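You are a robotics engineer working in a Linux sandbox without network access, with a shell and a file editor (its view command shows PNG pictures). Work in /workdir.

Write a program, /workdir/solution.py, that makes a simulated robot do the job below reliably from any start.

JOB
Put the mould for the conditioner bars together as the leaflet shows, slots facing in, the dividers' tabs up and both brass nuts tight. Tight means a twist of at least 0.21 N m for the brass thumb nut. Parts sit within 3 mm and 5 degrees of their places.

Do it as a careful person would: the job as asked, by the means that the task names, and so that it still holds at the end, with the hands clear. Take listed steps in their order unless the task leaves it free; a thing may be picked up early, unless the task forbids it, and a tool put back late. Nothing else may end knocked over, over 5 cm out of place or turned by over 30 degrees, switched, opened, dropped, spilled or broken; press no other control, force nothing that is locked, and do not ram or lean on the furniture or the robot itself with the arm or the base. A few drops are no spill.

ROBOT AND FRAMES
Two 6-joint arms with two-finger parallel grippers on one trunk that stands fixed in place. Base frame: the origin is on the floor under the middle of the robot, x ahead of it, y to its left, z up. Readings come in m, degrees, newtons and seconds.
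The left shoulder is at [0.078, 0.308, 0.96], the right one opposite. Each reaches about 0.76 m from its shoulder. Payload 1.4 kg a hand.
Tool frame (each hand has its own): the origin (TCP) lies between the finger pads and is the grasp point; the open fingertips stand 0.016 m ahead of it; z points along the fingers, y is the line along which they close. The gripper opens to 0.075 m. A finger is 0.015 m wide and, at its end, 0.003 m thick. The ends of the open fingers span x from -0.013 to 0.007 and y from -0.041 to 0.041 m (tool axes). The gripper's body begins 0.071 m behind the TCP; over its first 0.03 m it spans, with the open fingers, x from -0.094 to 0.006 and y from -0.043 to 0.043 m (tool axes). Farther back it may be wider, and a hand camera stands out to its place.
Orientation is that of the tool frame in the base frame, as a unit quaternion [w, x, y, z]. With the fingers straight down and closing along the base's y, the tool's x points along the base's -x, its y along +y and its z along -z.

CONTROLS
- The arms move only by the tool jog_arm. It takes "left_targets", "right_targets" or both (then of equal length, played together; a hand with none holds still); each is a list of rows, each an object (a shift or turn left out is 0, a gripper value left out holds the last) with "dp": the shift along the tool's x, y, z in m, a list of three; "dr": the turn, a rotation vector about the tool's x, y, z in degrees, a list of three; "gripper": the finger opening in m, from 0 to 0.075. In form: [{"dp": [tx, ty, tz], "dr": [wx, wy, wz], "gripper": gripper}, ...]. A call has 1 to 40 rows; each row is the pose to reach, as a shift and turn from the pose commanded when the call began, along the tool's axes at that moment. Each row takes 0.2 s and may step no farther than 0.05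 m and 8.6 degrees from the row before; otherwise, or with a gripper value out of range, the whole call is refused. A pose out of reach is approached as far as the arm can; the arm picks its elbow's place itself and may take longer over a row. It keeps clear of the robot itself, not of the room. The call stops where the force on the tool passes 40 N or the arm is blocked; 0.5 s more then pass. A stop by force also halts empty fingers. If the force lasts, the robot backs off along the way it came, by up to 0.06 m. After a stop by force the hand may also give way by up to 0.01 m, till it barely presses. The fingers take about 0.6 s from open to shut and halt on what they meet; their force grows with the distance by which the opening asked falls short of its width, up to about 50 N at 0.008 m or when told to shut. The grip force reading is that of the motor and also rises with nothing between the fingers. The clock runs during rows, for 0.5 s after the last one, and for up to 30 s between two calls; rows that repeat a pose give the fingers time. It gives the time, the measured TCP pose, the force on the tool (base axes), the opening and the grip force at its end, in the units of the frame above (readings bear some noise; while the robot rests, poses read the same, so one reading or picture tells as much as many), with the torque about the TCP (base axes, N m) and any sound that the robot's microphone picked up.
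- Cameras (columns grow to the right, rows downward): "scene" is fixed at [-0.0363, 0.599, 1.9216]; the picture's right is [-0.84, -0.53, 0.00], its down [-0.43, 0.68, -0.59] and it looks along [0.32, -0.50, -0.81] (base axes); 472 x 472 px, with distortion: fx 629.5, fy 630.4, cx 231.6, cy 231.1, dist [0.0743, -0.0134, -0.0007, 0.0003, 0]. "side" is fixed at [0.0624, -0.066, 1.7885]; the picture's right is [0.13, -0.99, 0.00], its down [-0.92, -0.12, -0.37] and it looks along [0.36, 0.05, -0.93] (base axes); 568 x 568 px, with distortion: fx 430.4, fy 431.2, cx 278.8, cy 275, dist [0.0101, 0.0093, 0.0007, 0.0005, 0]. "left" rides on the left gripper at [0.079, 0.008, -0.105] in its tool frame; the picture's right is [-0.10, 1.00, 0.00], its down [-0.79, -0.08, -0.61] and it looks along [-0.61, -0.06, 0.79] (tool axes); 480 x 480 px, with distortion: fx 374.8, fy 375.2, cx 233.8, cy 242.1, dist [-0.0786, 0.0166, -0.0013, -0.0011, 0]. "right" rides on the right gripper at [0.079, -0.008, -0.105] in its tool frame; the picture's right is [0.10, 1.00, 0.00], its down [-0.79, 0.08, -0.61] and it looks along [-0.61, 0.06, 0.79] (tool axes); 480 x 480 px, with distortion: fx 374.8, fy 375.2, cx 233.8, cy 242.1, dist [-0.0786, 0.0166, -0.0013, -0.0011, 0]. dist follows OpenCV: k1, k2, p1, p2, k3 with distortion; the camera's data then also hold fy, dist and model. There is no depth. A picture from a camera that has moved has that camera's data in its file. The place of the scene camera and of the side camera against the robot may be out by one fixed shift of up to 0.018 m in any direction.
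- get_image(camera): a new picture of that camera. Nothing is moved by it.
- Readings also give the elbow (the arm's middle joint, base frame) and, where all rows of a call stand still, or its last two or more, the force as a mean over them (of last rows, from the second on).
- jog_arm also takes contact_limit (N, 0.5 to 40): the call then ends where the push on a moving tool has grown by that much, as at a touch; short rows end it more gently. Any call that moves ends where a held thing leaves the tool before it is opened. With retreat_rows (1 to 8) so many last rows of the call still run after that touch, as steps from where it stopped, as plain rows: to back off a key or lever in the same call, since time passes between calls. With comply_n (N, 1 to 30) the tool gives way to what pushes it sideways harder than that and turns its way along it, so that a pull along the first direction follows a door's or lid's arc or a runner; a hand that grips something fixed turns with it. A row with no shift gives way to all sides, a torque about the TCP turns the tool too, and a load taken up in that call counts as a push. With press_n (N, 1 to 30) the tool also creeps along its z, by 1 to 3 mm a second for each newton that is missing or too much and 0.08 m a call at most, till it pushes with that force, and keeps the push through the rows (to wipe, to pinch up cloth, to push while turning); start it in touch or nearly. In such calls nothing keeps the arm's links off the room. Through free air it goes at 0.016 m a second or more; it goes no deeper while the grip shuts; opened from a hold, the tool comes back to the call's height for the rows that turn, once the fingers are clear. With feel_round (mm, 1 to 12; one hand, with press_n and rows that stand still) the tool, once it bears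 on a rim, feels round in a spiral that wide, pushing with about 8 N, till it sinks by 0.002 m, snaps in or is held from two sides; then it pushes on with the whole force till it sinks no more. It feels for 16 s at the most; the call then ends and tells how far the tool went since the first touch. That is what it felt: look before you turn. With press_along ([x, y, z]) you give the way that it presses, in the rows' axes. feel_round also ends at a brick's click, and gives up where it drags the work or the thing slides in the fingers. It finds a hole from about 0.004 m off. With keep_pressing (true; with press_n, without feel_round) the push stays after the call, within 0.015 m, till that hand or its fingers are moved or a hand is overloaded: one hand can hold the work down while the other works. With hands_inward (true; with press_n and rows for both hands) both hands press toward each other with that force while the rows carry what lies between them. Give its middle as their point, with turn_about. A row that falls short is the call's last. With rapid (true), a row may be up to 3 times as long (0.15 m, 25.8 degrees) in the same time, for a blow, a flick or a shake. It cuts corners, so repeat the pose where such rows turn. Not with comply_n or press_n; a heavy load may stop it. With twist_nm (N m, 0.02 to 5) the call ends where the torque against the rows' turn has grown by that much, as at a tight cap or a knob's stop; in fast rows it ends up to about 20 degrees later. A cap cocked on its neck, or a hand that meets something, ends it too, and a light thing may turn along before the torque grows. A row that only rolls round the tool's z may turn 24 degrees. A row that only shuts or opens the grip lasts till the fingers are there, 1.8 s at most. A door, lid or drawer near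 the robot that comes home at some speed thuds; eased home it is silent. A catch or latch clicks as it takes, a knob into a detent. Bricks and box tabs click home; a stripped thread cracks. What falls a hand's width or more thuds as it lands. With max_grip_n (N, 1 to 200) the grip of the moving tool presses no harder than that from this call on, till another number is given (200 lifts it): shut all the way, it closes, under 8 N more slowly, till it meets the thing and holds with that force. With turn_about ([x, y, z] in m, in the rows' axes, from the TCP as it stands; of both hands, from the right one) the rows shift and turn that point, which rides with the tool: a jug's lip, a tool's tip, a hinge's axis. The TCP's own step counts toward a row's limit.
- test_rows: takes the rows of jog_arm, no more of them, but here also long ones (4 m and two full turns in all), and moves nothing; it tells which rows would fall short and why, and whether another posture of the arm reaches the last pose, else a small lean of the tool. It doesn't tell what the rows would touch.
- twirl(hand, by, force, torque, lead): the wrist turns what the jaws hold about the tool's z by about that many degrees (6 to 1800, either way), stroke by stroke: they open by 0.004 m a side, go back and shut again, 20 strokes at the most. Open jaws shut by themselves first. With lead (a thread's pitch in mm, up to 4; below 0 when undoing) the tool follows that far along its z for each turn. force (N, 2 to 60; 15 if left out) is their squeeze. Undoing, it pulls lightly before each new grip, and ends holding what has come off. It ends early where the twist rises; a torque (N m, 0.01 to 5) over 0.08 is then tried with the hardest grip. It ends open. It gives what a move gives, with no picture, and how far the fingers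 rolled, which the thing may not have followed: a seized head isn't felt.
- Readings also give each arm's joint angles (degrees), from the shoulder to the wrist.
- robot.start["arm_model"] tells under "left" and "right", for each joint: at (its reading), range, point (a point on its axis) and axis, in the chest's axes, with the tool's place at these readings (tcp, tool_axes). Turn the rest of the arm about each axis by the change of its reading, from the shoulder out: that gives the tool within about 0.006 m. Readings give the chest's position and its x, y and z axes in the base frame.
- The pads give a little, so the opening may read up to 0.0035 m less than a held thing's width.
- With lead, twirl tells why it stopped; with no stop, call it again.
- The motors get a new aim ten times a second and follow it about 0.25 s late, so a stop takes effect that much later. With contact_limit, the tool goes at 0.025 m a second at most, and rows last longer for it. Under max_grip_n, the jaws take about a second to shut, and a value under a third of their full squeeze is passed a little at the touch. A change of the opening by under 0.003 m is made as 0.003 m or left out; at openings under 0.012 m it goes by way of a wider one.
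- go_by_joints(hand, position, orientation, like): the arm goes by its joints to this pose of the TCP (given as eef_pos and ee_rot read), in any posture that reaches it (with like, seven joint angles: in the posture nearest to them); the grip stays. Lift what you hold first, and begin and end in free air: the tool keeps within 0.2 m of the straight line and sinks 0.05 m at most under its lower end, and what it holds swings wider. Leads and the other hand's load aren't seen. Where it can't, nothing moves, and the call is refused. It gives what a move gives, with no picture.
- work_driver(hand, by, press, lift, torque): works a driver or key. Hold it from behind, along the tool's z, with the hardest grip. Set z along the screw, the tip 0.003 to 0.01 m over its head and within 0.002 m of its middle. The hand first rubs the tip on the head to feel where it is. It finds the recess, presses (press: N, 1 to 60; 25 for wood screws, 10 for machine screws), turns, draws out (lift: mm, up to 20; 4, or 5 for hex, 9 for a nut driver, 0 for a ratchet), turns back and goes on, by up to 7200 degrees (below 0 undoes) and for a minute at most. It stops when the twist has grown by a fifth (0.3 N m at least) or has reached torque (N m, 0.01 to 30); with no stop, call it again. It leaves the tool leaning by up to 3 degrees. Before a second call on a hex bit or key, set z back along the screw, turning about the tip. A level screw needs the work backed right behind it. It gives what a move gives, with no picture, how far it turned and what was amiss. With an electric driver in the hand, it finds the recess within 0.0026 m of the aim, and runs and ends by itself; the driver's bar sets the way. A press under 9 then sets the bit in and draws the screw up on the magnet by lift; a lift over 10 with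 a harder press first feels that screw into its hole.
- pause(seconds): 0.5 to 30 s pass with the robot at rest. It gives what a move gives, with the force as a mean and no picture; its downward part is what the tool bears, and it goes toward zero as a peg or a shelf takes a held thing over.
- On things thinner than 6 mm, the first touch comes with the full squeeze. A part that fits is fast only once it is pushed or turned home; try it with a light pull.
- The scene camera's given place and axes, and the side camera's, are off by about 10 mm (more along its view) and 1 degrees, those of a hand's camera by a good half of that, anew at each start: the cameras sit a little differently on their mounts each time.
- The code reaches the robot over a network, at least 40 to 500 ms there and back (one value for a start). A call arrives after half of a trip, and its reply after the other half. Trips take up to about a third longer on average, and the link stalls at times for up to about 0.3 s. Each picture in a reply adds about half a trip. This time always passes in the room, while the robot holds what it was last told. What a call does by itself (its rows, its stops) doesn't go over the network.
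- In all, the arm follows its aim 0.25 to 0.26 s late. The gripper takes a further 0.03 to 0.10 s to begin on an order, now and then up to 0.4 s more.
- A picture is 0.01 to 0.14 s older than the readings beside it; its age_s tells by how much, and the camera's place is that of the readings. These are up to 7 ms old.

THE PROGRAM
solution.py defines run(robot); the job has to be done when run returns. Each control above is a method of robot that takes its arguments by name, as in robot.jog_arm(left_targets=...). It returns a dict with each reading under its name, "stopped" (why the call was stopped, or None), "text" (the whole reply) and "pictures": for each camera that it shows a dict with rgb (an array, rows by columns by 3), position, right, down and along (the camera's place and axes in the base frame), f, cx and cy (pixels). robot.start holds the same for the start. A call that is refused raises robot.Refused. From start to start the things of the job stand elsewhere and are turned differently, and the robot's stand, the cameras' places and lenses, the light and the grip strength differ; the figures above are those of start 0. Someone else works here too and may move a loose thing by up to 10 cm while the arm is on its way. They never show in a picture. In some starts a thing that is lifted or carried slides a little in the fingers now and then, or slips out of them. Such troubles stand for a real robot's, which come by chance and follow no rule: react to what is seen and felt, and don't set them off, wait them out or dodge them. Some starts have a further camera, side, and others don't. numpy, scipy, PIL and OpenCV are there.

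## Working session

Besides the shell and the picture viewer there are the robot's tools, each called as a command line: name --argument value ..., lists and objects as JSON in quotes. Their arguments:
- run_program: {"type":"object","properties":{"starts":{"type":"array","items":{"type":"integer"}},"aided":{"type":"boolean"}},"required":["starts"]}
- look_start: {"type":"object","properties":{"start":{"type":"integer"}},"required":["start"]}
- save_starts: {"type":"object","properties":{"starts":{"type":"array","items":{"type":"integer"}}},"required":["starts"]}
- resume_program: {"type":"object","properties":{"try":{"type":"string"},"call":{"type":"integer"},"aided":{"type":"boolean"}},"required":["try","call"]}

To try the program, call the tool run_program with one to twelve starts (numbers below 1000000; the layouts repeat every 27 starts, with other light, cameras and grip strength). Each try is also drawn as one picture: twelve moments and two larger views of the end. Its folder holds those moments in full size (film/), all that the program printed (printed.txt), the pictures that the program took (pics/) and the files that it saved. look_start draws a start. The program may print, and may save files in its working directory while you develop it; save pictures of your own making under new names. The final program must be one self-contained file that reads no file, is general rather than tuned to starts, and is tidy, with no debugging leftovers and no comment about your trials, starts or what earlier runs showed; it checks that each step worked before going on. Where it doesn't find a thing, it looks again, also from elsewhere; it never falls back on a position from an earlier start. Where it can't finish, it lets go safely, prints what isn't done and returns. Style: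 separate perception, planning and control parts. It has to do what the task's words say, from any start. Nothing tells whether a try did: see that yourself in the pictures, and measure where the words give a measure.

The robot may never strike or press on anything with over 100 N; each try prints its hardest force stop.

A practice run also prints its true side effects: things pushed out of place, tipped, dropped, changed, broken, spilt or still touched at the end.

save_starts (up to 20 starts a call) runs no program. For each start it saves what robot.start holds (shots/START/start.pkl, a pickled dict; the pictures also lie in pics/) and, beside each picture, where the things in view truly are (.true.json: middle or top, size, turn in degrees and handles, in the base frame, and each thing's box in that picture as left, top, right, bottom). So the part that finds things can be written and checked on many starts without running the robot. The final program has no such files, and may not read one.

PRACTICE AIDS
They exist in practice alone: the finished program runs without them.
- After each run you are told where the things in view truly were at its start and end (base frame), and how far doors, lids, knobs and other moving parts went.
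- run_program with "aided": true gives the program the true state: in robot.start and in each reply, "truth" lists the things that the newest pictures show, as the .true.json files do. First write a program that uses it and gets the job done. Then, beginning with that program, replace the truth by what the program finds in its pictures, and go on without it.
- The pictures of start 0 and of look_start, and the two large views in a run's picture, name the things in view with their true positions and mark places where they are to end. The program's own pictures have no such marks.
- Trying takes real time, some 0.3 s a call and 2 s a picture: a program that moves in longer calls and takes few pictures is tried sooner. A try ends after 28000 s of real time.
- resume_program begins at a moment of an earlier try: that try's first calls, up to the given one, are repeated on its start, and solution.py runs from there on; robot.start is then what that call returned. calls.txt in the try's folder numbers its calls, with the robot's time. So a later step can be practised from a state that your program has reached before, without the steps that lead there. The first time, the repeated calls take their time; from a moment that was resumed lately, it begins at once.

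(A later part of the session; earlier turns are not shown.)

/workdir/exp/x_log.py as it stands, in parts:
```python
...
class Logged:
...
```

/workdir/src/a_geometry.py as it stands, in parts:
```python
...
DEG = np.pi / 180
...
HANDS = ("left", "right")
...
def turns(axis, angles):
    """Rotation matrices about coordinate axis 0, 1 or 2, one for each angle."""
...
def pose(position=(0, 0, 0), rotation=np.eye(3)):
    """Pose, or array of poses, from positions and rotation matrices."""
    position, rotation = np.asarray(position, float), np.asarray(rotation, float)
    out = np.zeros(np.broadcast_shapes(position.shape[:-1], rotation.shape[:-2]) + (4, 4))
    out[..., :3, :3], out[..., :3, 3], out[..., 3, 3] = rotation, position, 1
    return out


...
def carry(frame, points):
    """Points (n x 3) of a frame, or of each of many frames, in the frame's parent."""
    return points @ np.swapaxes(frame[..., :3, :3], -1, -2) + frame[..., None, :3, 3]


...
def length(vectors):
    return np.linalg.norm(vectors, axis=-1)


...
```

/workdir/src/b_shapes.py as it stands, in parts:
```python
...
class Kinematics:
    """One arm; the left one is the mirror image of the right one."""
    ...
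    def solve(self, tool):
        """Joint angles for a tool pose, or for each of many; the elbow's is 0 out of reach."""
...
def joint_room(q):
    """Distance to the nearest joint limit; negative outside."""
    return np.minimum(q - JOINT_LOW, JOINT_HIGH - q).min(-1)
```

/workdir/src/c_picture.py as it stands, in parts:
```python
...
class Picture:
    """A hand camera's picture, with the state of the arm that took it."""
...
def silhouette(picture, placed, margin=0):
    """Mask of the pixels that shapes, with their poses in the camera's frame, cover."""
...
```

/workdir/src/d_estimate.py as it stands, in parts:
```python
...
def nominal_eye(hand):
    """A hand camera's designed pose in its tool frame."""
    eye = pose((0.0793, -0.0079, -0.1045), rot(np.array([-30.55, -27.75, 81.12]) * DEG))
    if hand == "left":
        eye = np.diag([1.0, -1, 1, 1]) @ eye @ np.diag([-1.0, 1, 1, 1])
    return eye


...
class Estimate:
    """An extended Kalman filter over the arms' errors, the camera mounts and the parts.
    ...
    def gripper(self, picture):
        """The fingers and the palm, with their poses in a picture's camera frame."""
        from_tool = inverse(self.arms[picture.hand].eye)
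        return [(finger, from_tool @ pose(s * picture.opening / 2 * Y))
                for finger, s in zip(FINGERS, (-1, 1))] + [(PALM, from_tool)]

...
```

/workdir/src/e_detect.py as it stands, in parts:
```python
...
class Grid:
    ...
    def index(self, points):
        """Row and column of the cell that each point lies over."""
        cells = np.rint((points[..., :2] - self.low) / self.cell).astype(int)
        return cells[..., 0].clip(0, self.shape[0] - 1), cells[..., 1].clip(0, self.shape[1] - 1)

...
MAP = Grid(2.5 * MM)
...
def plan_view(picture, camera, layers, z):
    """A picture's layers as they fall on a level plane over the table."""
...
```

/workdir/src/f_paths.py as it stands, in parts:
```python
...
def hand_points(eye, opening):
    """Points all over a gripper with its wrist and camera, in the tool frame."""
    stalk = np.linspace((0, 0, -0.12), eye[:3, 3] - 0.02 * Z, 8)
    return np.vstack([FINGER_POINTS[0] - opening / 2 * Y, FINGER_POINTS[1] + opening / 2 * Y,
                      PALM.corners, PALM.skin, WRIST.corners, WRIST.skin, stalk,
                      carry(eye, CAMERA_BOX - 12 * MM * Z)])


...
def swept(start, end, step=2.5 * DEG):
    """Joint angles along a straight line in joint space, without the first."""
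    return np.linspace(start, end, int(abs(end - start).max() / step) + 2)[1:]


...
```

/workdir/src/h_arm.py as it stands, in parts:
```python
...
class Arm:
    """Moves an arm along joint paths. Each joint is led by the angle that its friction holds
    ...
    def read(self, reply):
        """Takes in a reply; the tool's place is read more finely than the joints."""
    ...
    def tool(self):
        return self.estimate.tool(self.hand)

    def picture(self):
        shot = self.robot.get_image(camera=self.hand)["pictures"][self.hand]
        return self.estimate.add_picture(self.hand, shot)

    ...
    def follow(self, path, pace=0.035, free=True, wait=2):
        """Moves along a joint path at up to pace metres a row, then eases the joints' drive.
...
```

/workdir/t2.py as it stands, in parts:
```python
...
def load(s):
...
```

```bash
cd /workdir && for f in build.py lib.py dev.py t6.py t7.py exp/x1.py exp/x_log.py; do echo "## $f"; cat $f; done; ls v runs; cat shots/0/pics/000_scene.true.json | head -c 2500
```

```text
## build.py
import glob,sys
def source(extra=None):
    parts=[open(f).read().strip('\n') for f in sorted(glob.glob('/workdir/src/*.py'))]
    if extra: parts+=[open(e).read().strip('\n') for e in extra]
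    return '\n\n\n'.join(parts)+'\n'
if __name__=='__main__':
    open('/workdir/solution.py','w').write(source(sys.argv[1:]))
## lib.py
import glob,pickle,sys,time,json
for _f in sorted(glob.glob('/workdir/src/*.py')): exec(compile(open(_f).read(),_f,'exec'))
sys.path.insert(0,'/workdir/exp')
from mont import mont
np.set_printoptions(precision=2,suppress=True,linewidth=170)
## dev.py
from lib import *
def draw(pic,placed,scale=2,others=None,col=(0,255,0),g=0.75):
    im=(255*(pic.rgb[...,::-1]/255)**g).astype('u1');im=cv2.resize(im,None,fx=scale,fy=scale,interpolation=cv2.INTER_CUBIC)
    for i,(s,f) in enumerate(placed):
        o=trace(pic,s,f,[p for j,p in enumerate(placed) if j!=i],most=500)
        for u,w in zip(o.pixels,o.inward):
            cv2.circle(im,tuple(np.rint(((u+.5)*scale-.5)*16).astype(int)),12,(0,255,0) if w else (255,255,0),-1,cv2.LINE_AA,4)
    return im
def show(E,pic,scale=2): return draw(pic,E.scenery(pic),scale)
NAMES={'mould base':BASE,'slotted side':SIDE,'end wall':WALL,'pink divider':DIVIDER,'clamp bar':BAR,'brass thumb nut':NUT}
def truth_pose(t):
    s=NAMES[t['name']];R=turns(2,(t['yaw']+(90 if s in(WALL,DIVIDER,BAR) else 0))*DEG)
    return s,pose(np.array(t['centre'])-R@s.centre,R)
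def fs(f): return 'None' if f is None else 'n%3d e%.2f col%.2f con%.2f s%.1f'%(f.count,f.edges,f.colour,f.contrast,f.surprise)
def arm_str(E,h):
    a=E.arms[h];d=twist_between(nominal_eye(h),a.eye)
    return '%s off %s flex %s play %s eye %s %s'%(h[0],E.values[a.offsets]/DEG,E.values[a.flex][1:]/DEG,(PLAY+E.values[a.play])/DEG,(d[:3]/MM).round(1),d[3:]/DEG)
def classes(p):
    m=p.materials
    return sum(m[k][...,None]*np.array(v) for k,v in dict(pink=(200,100,255),green=(0,255,0),brass=(0,255,255),brown=(0,0,255),board=(0,70,100),dark=(255,0,0),granite=(255,255,255)).items()).clip(0,255).astype('u1')
## t6.py
from t2 import *
def truths(s,tr):
    T={}
    for t in json.load(open(f'shots/{s}/pics/000_scene.true.json'))['things']+tr:
        if t['name'] in NAMES: T[(t['name'],)+tuple(np.round(t['centre'],2))]=t
    return list(T.values())
def report(E,T):
    used=set()
    for b in E.bodies:
        F=E.where(b);c=carry(F,b.shape.centre[None])[0];ts=[t for t in T if NAMES[t['name']] is b.shape];t=min(ts,key=lambda t:length(c-t['centre']));used.add(id(t))
        print('  %-9s m%.2f'%(b.shape.name,getattr(b,'merit',0)),((c-t['centre'])/MM).round(1),'yaw %.1f'%(wrap(heading(F)-heading(truth_pose(t)[1]),np.pi)/DEG),'tilt %.0f/%d'%(np.arccos(F[2,2])/DEG,t['tilt']))
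    print('  missing',[(t['name'],t['centre']) for t in T if id(t) not in used])
if __name__=='__main__':
  for s in map(int,sys.argv[1:]):
    L,tr=load(s);E=Estimate();P=[];t0=time.time()
    for h,w,p in L:
        E.arms[h].opening=w;P.append(E.add_picture(h,p))
        if w>0.07:
            f=E.fit_fingers(P[-1])
            if f.edges>.7 and sum(q.hand==h for q in P)<4:E.accept(P[-1],None,f)
    F=Finder(E)
    sc=[(candidates(Evidence(E,[p],'granite'),BASE,UPRIGHT,TABLE_Z,1) or [(0,)])[0][0] for p in P];print(np.round(sc,2))
    p=P[np.argmax(sc)];b=F.find(BASE,[p]);print(time.time()-t0)
    for k in np.argsort(sc)[::-1][1:]:
        f=E.fit(P[k],b)
        if f:print(k,fs(f),'%.2f'%merit(f),end=' | ')
        if convincing(f) and f.count>150:E.accept(P[k],b,f)
    print();F.map_boards(P)
    for sh,n in((SIDE,2),(WALL,2),(DIVIDER,5),(BAR,2),(NUT,2)):
        for i in range(n):F.find(sh,P)
        print(sh.name,'%.1f'%(time.time()-t0),end=' ')
    print();report(E,truths(s,tr));pickle.dump((E.camera(P[0]),F.boards),open('v/x.pkl','wb'))
    cv2.imwrite(f'v/boards{s}.png',F.boards.astype('u1')*255)
## t7.py
from dev import *
ims=[]
for s in range(27):
    S=pickle.load(open(f'shots/{s}/start.pkl','rb'));sh=S['pictures']['scene']
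    p=Picture(sh,'x',0,0,0,0,(0,0));C=pose(sh['position'],np.column_stack([sh['right'],sh['down'],sh['along']]))
    k=330;xs=np.arange(.92,.24,-1/k);ys=np.arange(.5,-.7,-1/k);G=np.stack(np.meshgrid(xs,ys,[.745],indexing='ij'),-1)[:,:,0]
    im=sample(p.rgb,p.project(carry(inverse(C),G)))[...,::-1];im=(255*(im/np.percentile(im,98)).clip(0,1)**.7).astype('u1').copy()
    px=lambda P:np.rint(np.c_[(.5-P[:,1])*k,(.92-P[:,0])*k]*16).astype(np.int32)
    for t in json.load(open(f'shots/{s}/pics/000_scene.true.json'))['things']:
        if t['name'] in NAMES:
            sp,F=truth_pose(t);cv2.polylines(im,[cv2.convexHull(px(carry(F,sp.corners)))],True,(0,0,255) if t['tilt']>20 else (255,0,0),1,cv2.LINE_AA,4)
    for y in(.3,-.3):cv2.circle(im,tuple(px(np.array([[.06,y]]))[0]),int(.5*k*16),(0,160,0),1,cv2.LINE_AA,4)
    cv2.putText(im,str(s),(3,20),0,.7,(0,0,255),2);ims.append(im)
mont(ims,'v/a.png',4)
## exp/x1.py
def survey_posture(k,slew,r,z,tilt,roll):
    s=k.sign;R=turns(2,s*slew*DEG)@turns(1,-tilt*DEG)@np.diag([-1.,1,-1])@turns(2,s*roll*DEG)
    return k.solve(pose(k.origin*(1,1,0)+turns(2,s*slew*DEG)@X*r+z*Z,R))
SURV=[(-22,.30,1.0,-6,0),(-20,.44,.95,5,0),(-22,.58,.95,30,-95),(6,.44,.95,3,10),(10,.30,1.0,-6,0),(42,.34,1.0,-5,10),(36,.44,.95,8,0),(40,.58,.94,30,95),(55,.44,.95,0,70),(12,.50,.95,12,-65),(30,.33,.92,15,-20)]
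def run(robot):
    robot=Logged(robot);E=Estimate();arms={h:Arm(robot,h,E) for h in HANDS};M=[];PP=[]
    try:
        for h,a in arms.items():
            a.follow(swept(a.joints,survey_posture(a.kinematics,-40,.3,1.0,0,-30)));M.append((h,a.last_move))
        for h,a in arms.items():
            for v in SURV:
                q=survey_posture(a.kinematics,*v)
                if joint_room(q)<0:print('bad',v,q/DEG);continue
                a.follow(swept(a.joints,q));M.append((h,a.last_move));p=a.picture();PP.append((h,a.state.opening,p.joints,p.lag,robot.log[-1][2],a.reading))
            for i in range(8):
                d=RANDOM.normal(size=6)*DEG*(0.4,1.5)[i%2];a.follow(swept(a.joints,a.joints+d),pace=.01);M.append((h,a.last_move))
            a.follow(swept(a.joints,survey_posture(a.kinematics,-40,.3,1.0,0,-30)));M.append((h,a.last_move));print(h,(a.lead.T/DEG).round(2).tolist())
    finally:
        pickle.dump((M,PP),open('x.pkl','wb'));print('t',_time.time()-robot.t,robot.spent,a.reply['time_s'])
## exp/x_log.py
import pickle,time as _time
class Logged:
    def __init__(s,r): s.r=r;s.start=r.start;s.Refused=r.Refused;s.log=[];s.t=_time.time();s.spent=0
    def __getattr__(s,n):
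        def f(**k):
            t=_time.time();o=getattr(s.r,n)(**k);s.spent+=_time.time()-t
            s.log.append((n,{a:b for a,b in k.items()},o));return o
        return f
    def save(s): pickle.dump((s.start,s.log),open('log.pkl','wb'))
runs:
002_start1
004_start0
005_start9
006_start13
006_start14
006_start17
006_start25
006_start3
006_start8
007_start3

v:
a.png
b.png
boards17.png
boards3.png
col.pkl
fit0.pkl
fit14.pkl
fit17.pkl
fit25.pkl
fit3.pkl
fit8.pkl
m0.png
m1.png
x.pkl
{"time_s": 0.0, "things": [{"name": "mould base", "centre": [0.46, -0.151, 0.787], "size": [0.26, 0.124, 0.095], "yaw": -167.0, "tilt": 0, "foot_top_z": [0.74, 0.835], "box": [166, 187, 287, 259]}, {"name": "slotted side", "centre": [0.622, 0.123, 0.775], "size": [0.24, 0.014, 0.055], "yaw": -91.0, "tilt": 0, "foot_top_z": [0.748, 0.803], "box": [55, 221, 135, 310]}, {"name": "end wall", "centre": [0.572, -0.378, 0.771], "size": [0.01, 0.067, 0.047], "yaw": -84.0, "tilt": 0, "foot_top_z": [0.748, 0.795], "box": [226, 127, 251, 151]}, {"name": "clamp bar", "centre": [0.4, 0.267, 0.754], "size": [0.034, 0.104, 0.019], "yaw": 50.0, "tilt": 5, "foot_top_z": [0.74, 0.767], "box": [128, 368, 153, 403]}, {"name": "slotted side", "centre": [0.582, 0.182, 0.775], "size": [0.24, 0.014, 0.055], "yaw": -84.0, "tilt": 0, "foot_top_z": [0.748, 0.803], "box": [74, 245, 128, 311]}, {"name": "end wall", "centre": [0.58, -0.448, 0.771], "size": [0.01, 0.067, 0.047], "yaw": -84.0, "tilt": 0, "foot_top_z": [0.748, 0.795], "box": [237, 110, 262, 133]}, {"name": "clamp bar", "centre": [0.358, 0.014, 0.754], "size": [0.034, 0.104, 0.019], "yaw": 75.0, "tilt": 5, "foot_top_z": [0.74, 0.767], "box": [203, 269, 247, 305]}, {"name": "pink divider", "centre": [0.424, -0.354, 0.783], "size": [0.003, 0.067, 0.071], "yaw":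 -84.0, "tilt": 0, "foot_top_z": [0.748, 0.819], "box": [270, 153, 297, 179]}, {"name": "pink divider", "centre": [0.429, -0.404, 0.783], "size": [0.003, 0.067, 0.071], "yaw": -84.0, "tilt": 0, "foot_top_z": [0.748, 0.819], "box": [279, 140, 305, 166]}, {"name": "pink divider", "centre": [0.435, -0.454, 0.783], "size": [0.003, 0.067, 0.071], "yaw": -84.0, "tilt": 0, "foot_top_z": [0.748, 0.819], "box": [287, 127, 313, 153]}, {"name": "pink divider", "centre": [0.44, -0.504, 0.783], "size": [0.003, 0.067, 0.071], "yaw": -84.0, "tilt": 0, "foot_top_z": [0.748, 0.819], "box": [295, 114, 320, 140]}, {"name": "pink divider", "centre": [0.446, -0.553, 0.783], "size": [0.003, 0.067, 0.071], "yaw": -84.0, "tilt": 0, "foot_top_z": [0.748, 0.819], "box": [301, 102, 327, 128]}, {"name": "brass thumb nut", "centre": [0.511, 0.023, 0.758], "size": [0.028, 0.028, 0.02], "yaw": 71.0, "tilt": 0, "foot_top_z": [0.748, 0.768], "box": [159, 255, 172, 267]}, {"name": "brass thumb nut", "centre": [0.446, 0.071, 0.758], "size": [0.028, 0.028, 0.02], "yaw": -125.0, "tilt": 0, "foot_top_z": [0.748, 0.768], "box": [170, 283, 183, 297]}, {"name": "parts board", "centre": [0.495, -0.447, 0.751],
```

View /workdir/start0/pics/000_scene.png

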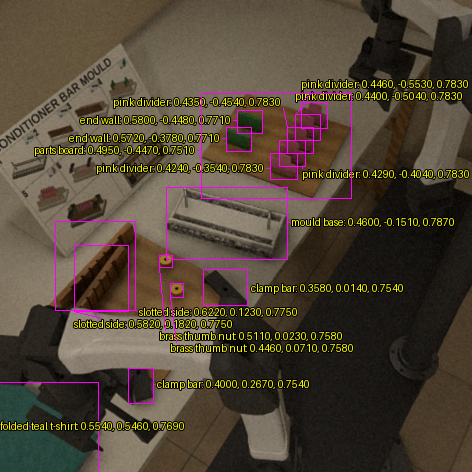

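```bash
cd /workdir && cat > t8.py <<'E'
from dev import *
def survey_posture(k,slew,r,z,tilt,roll):
    s=k.sign;R=turns(2,s*slew*DEG)@turns(1,-tilt*DEG)@np.diag([-1.,1,-1])@turns(2,s*roll*DEG)
    return k.solve(pose(k.origin*(1,1,0)+turns(2,s*slew*DEG)@X*r+z*Z,R))
SURV=[(-24,.31,.95,0,0),(-22,.44,.94,8,0),(-24,.58,.94,30,-95),(-2,.60,.95,32,90),(4,.46,.94,8,10),(10,.30,.95,0,0),(44,.33,.95,0,10),(36,.45,.94,10,0),(42,.58,.94,30,95),(52,.44,.93,3,70),(16,.57,.94,26,-80),(26,.30,.92,12,-20)]
S=pickle.load(open('shots/0/start.pkl','rb'))
ims=[];tot=0
for h in HANDS:
    k=Kinematics(h);p=Picture(S['pictures'][h],h,0,0,.075,0,(0,0));E=Estimate()
    clear=(~silhouette(p,E.gripper(p),6)).astype('f4');acc=0
    for v in SURV:
        q=survey_posture(k,*v);T=k.tool(q)
        if h=='right':print(v,(q/DEG).round(),'room %.0f'%(joint_room(q)/DEG),T[:3,3],'low %.3f'%carry(T,hand_points(nominal_eye(h),.075))[:,2].min(),'maxx %.2f'%carry(T,hand_points(nominal_eye(h),.075))[:,0].max())
        C=T@nominal_eye(h);d=length(np.dstack([MAP.points,np.full(MAP.shape,.75)])-C[:3,3])
        acc=acc+plan_view(p,C,clear,.75)*(d<.45)
    ims.append(acc);tot=tot+acc
im=cv2.applyColorMap((np.vstack([a[::-1,::-1] for a in ims+[tot]])*32).clip(0,255).astype('u1'),cv2.COLORMAP_JET)
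for i in range(3):
    a=MAP.index(np.array([.27,-.67]));b=MAP.index(np.array([.76,.5]));H,W=MAP.shape
    cv2.rectangle(im,(int(W-a[1]),int(i*H+H-a[0])),(int(W-b[1]),int(i*H+H-b[0])),(255,255,255))
cv2.imwrite('v/a.png',im)
E
python3 t8.py
```

```text
(-24, 0.31, 0.95, 0, 0) [-24.  18.  90.  72.  90.  -0.] room 16 [ 0.34 -0.43  0.95] low 0.934 maxx 0.45
(-22, 0.44, 0.94, 8, 0) [-22.  43.  54.  75.  90.  -0.] room 13 [ 0.47 -0.46  0.94] low 0.923 maxx 0.56
(-24, 0.58, 0.94, 30, -95) [-19.  45.  59.  46.  93. -91.] room 27 [ 0.59 -0.54  0.94] low 0.907 maxx 0.63
(-2, 0.6, 0.95, 32, 90) [-7. 51. 47. 50. 87. 86.] room 32 [ 0.66 -0.32  0.95] low 0.916 maxx 0.70
(4, 0.46, 0.94, 8, 10) [ 3. 50. 41. 81. 90.  9.] room 7 [ 0.52 -0.27  0.94] low 0.922 maxx 0.61
(10, 0.3, 0.95, 0, 0) [10. 16. 93. 71. 90.  0.] room 17 [ 0.36 -0.25  0.95] low 0.934 maxx 0.46
(44, 0.33, 0.95, 0, 10) [43. 23. 84. 73. 90.  9.] room 15 [ 0.3  -0.07  0.95] low 0.934 maxx 0.40
(36, 0.45, 0.94, 10, 0) [36. 43. 53. 74. 90. -0.] room 14 [ 0.42 -0.04  0.94] low 0.923 maxx 0.52
(42, 0.58, 0.94, 30, 95) [37. 45. 59. 46. 87. 91.] room 27 [0.49 0.09 0.94] low 0.907 maxx 0.56
(52, 0.44, 0.93, 3, 70) [47. 41. 61. 76. 90. 65.] room 12 [0.33 0.05 0.93] low 0.912 maxx 0.43
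(16, 0.57, 0.94, 26, -80) [ 21.  50.  46.  57.  92. -76.] room 31 [ 0.61 -0.14  0.94] low 0.909 maxx 0.65
(26, 0.3, 0.92, 12, -20) [ 29.   6. 112.  51.  91. -17.] room 37 [ 0.33 -0.17  0.92] low 0.900 maxx 0.42
```

View /workdir/v/a.png

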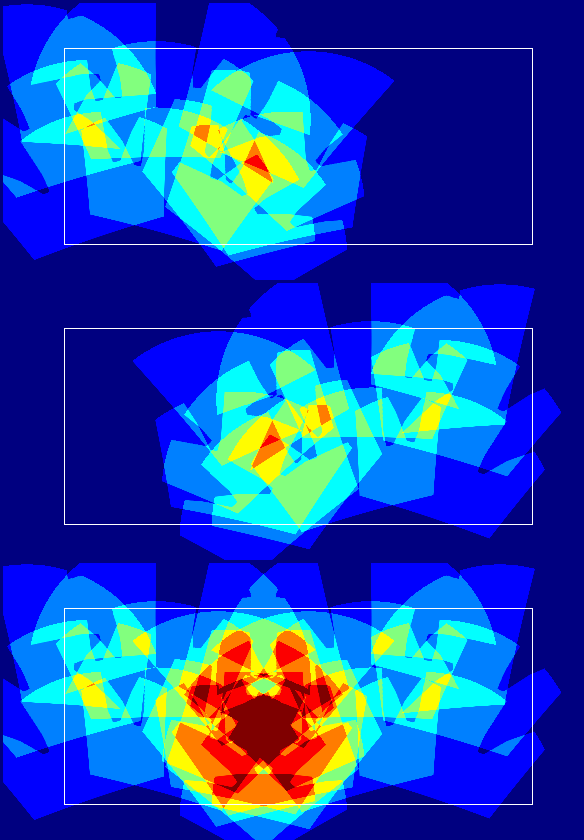

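```bash
cd /workdir && cat > exp/x1.py <<'E'
def survey_posture(k,slew,r,z,tilt,roll):
    s=k.sign;R=turns(2,s*slew*DEG)@turns(1,-tilt*DEG)@np.diag([-1.,1,-1])@turns(2,s*roll*DEG)
    return k.solve(pose(k.origin*(1,1,0)+turns(2,s*slew*DEG)@X*r+z*Z,R))
SURV=[(-24,.31,.95,0,0),(-22,.44,.94,8,0),(-24,.57,.94,30,-95),(16,.57,.94,26,-80),(4,.46,.94,10,10),(-2,.57,.94,28,90),(42,.58,.94,30,95),(52,.44,.93,3,70),(36,.45,.94,10,0),(44,.33,.95,0,10),(26,.30,.92,12,-20),(5,.30,.95,0,0)]
def run(robot):
    robot=Logged(robot);E=Estimate();arms={h:Arm(robot,h,E) for h in HANDS};M=[];PP=[]
    try:
        for h,a in arms.items():
            a.follow(swept(a.joints,survey_posture(a.kinematics,-40,.3,.97,0,-30)));M.append((h,a.last_move))
        for h,a in arms.items():
            for v in SURV:
                q=survey_posture(a.kinematics,*v)
                a.follow(swept(a.joints,q));M.append((h,a.last_move));p=a.picture();PP.append((h,a.state.opening,p.joints,p.lag,robot.log[-1][2],a.reading,a.reply))
                if v in SURV[1::4]: a.read(robot.pause(seconds=.5));PP[-1]+=(a.reply,)
            a.follow(swept(a.joints,survey_posture(a.kinematics,-40,.3,.97,0,-30)));M.append((h,a.last_move))
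    finally:
        pickle.dump((M,PP),open('x.pkl','wb'));print('t',_time.time()-robot.t,robot.spent,a.reply['time_s'])
E
python3 build.py exp/x_log.py exp/x1.py
```

```text
(no output)
```

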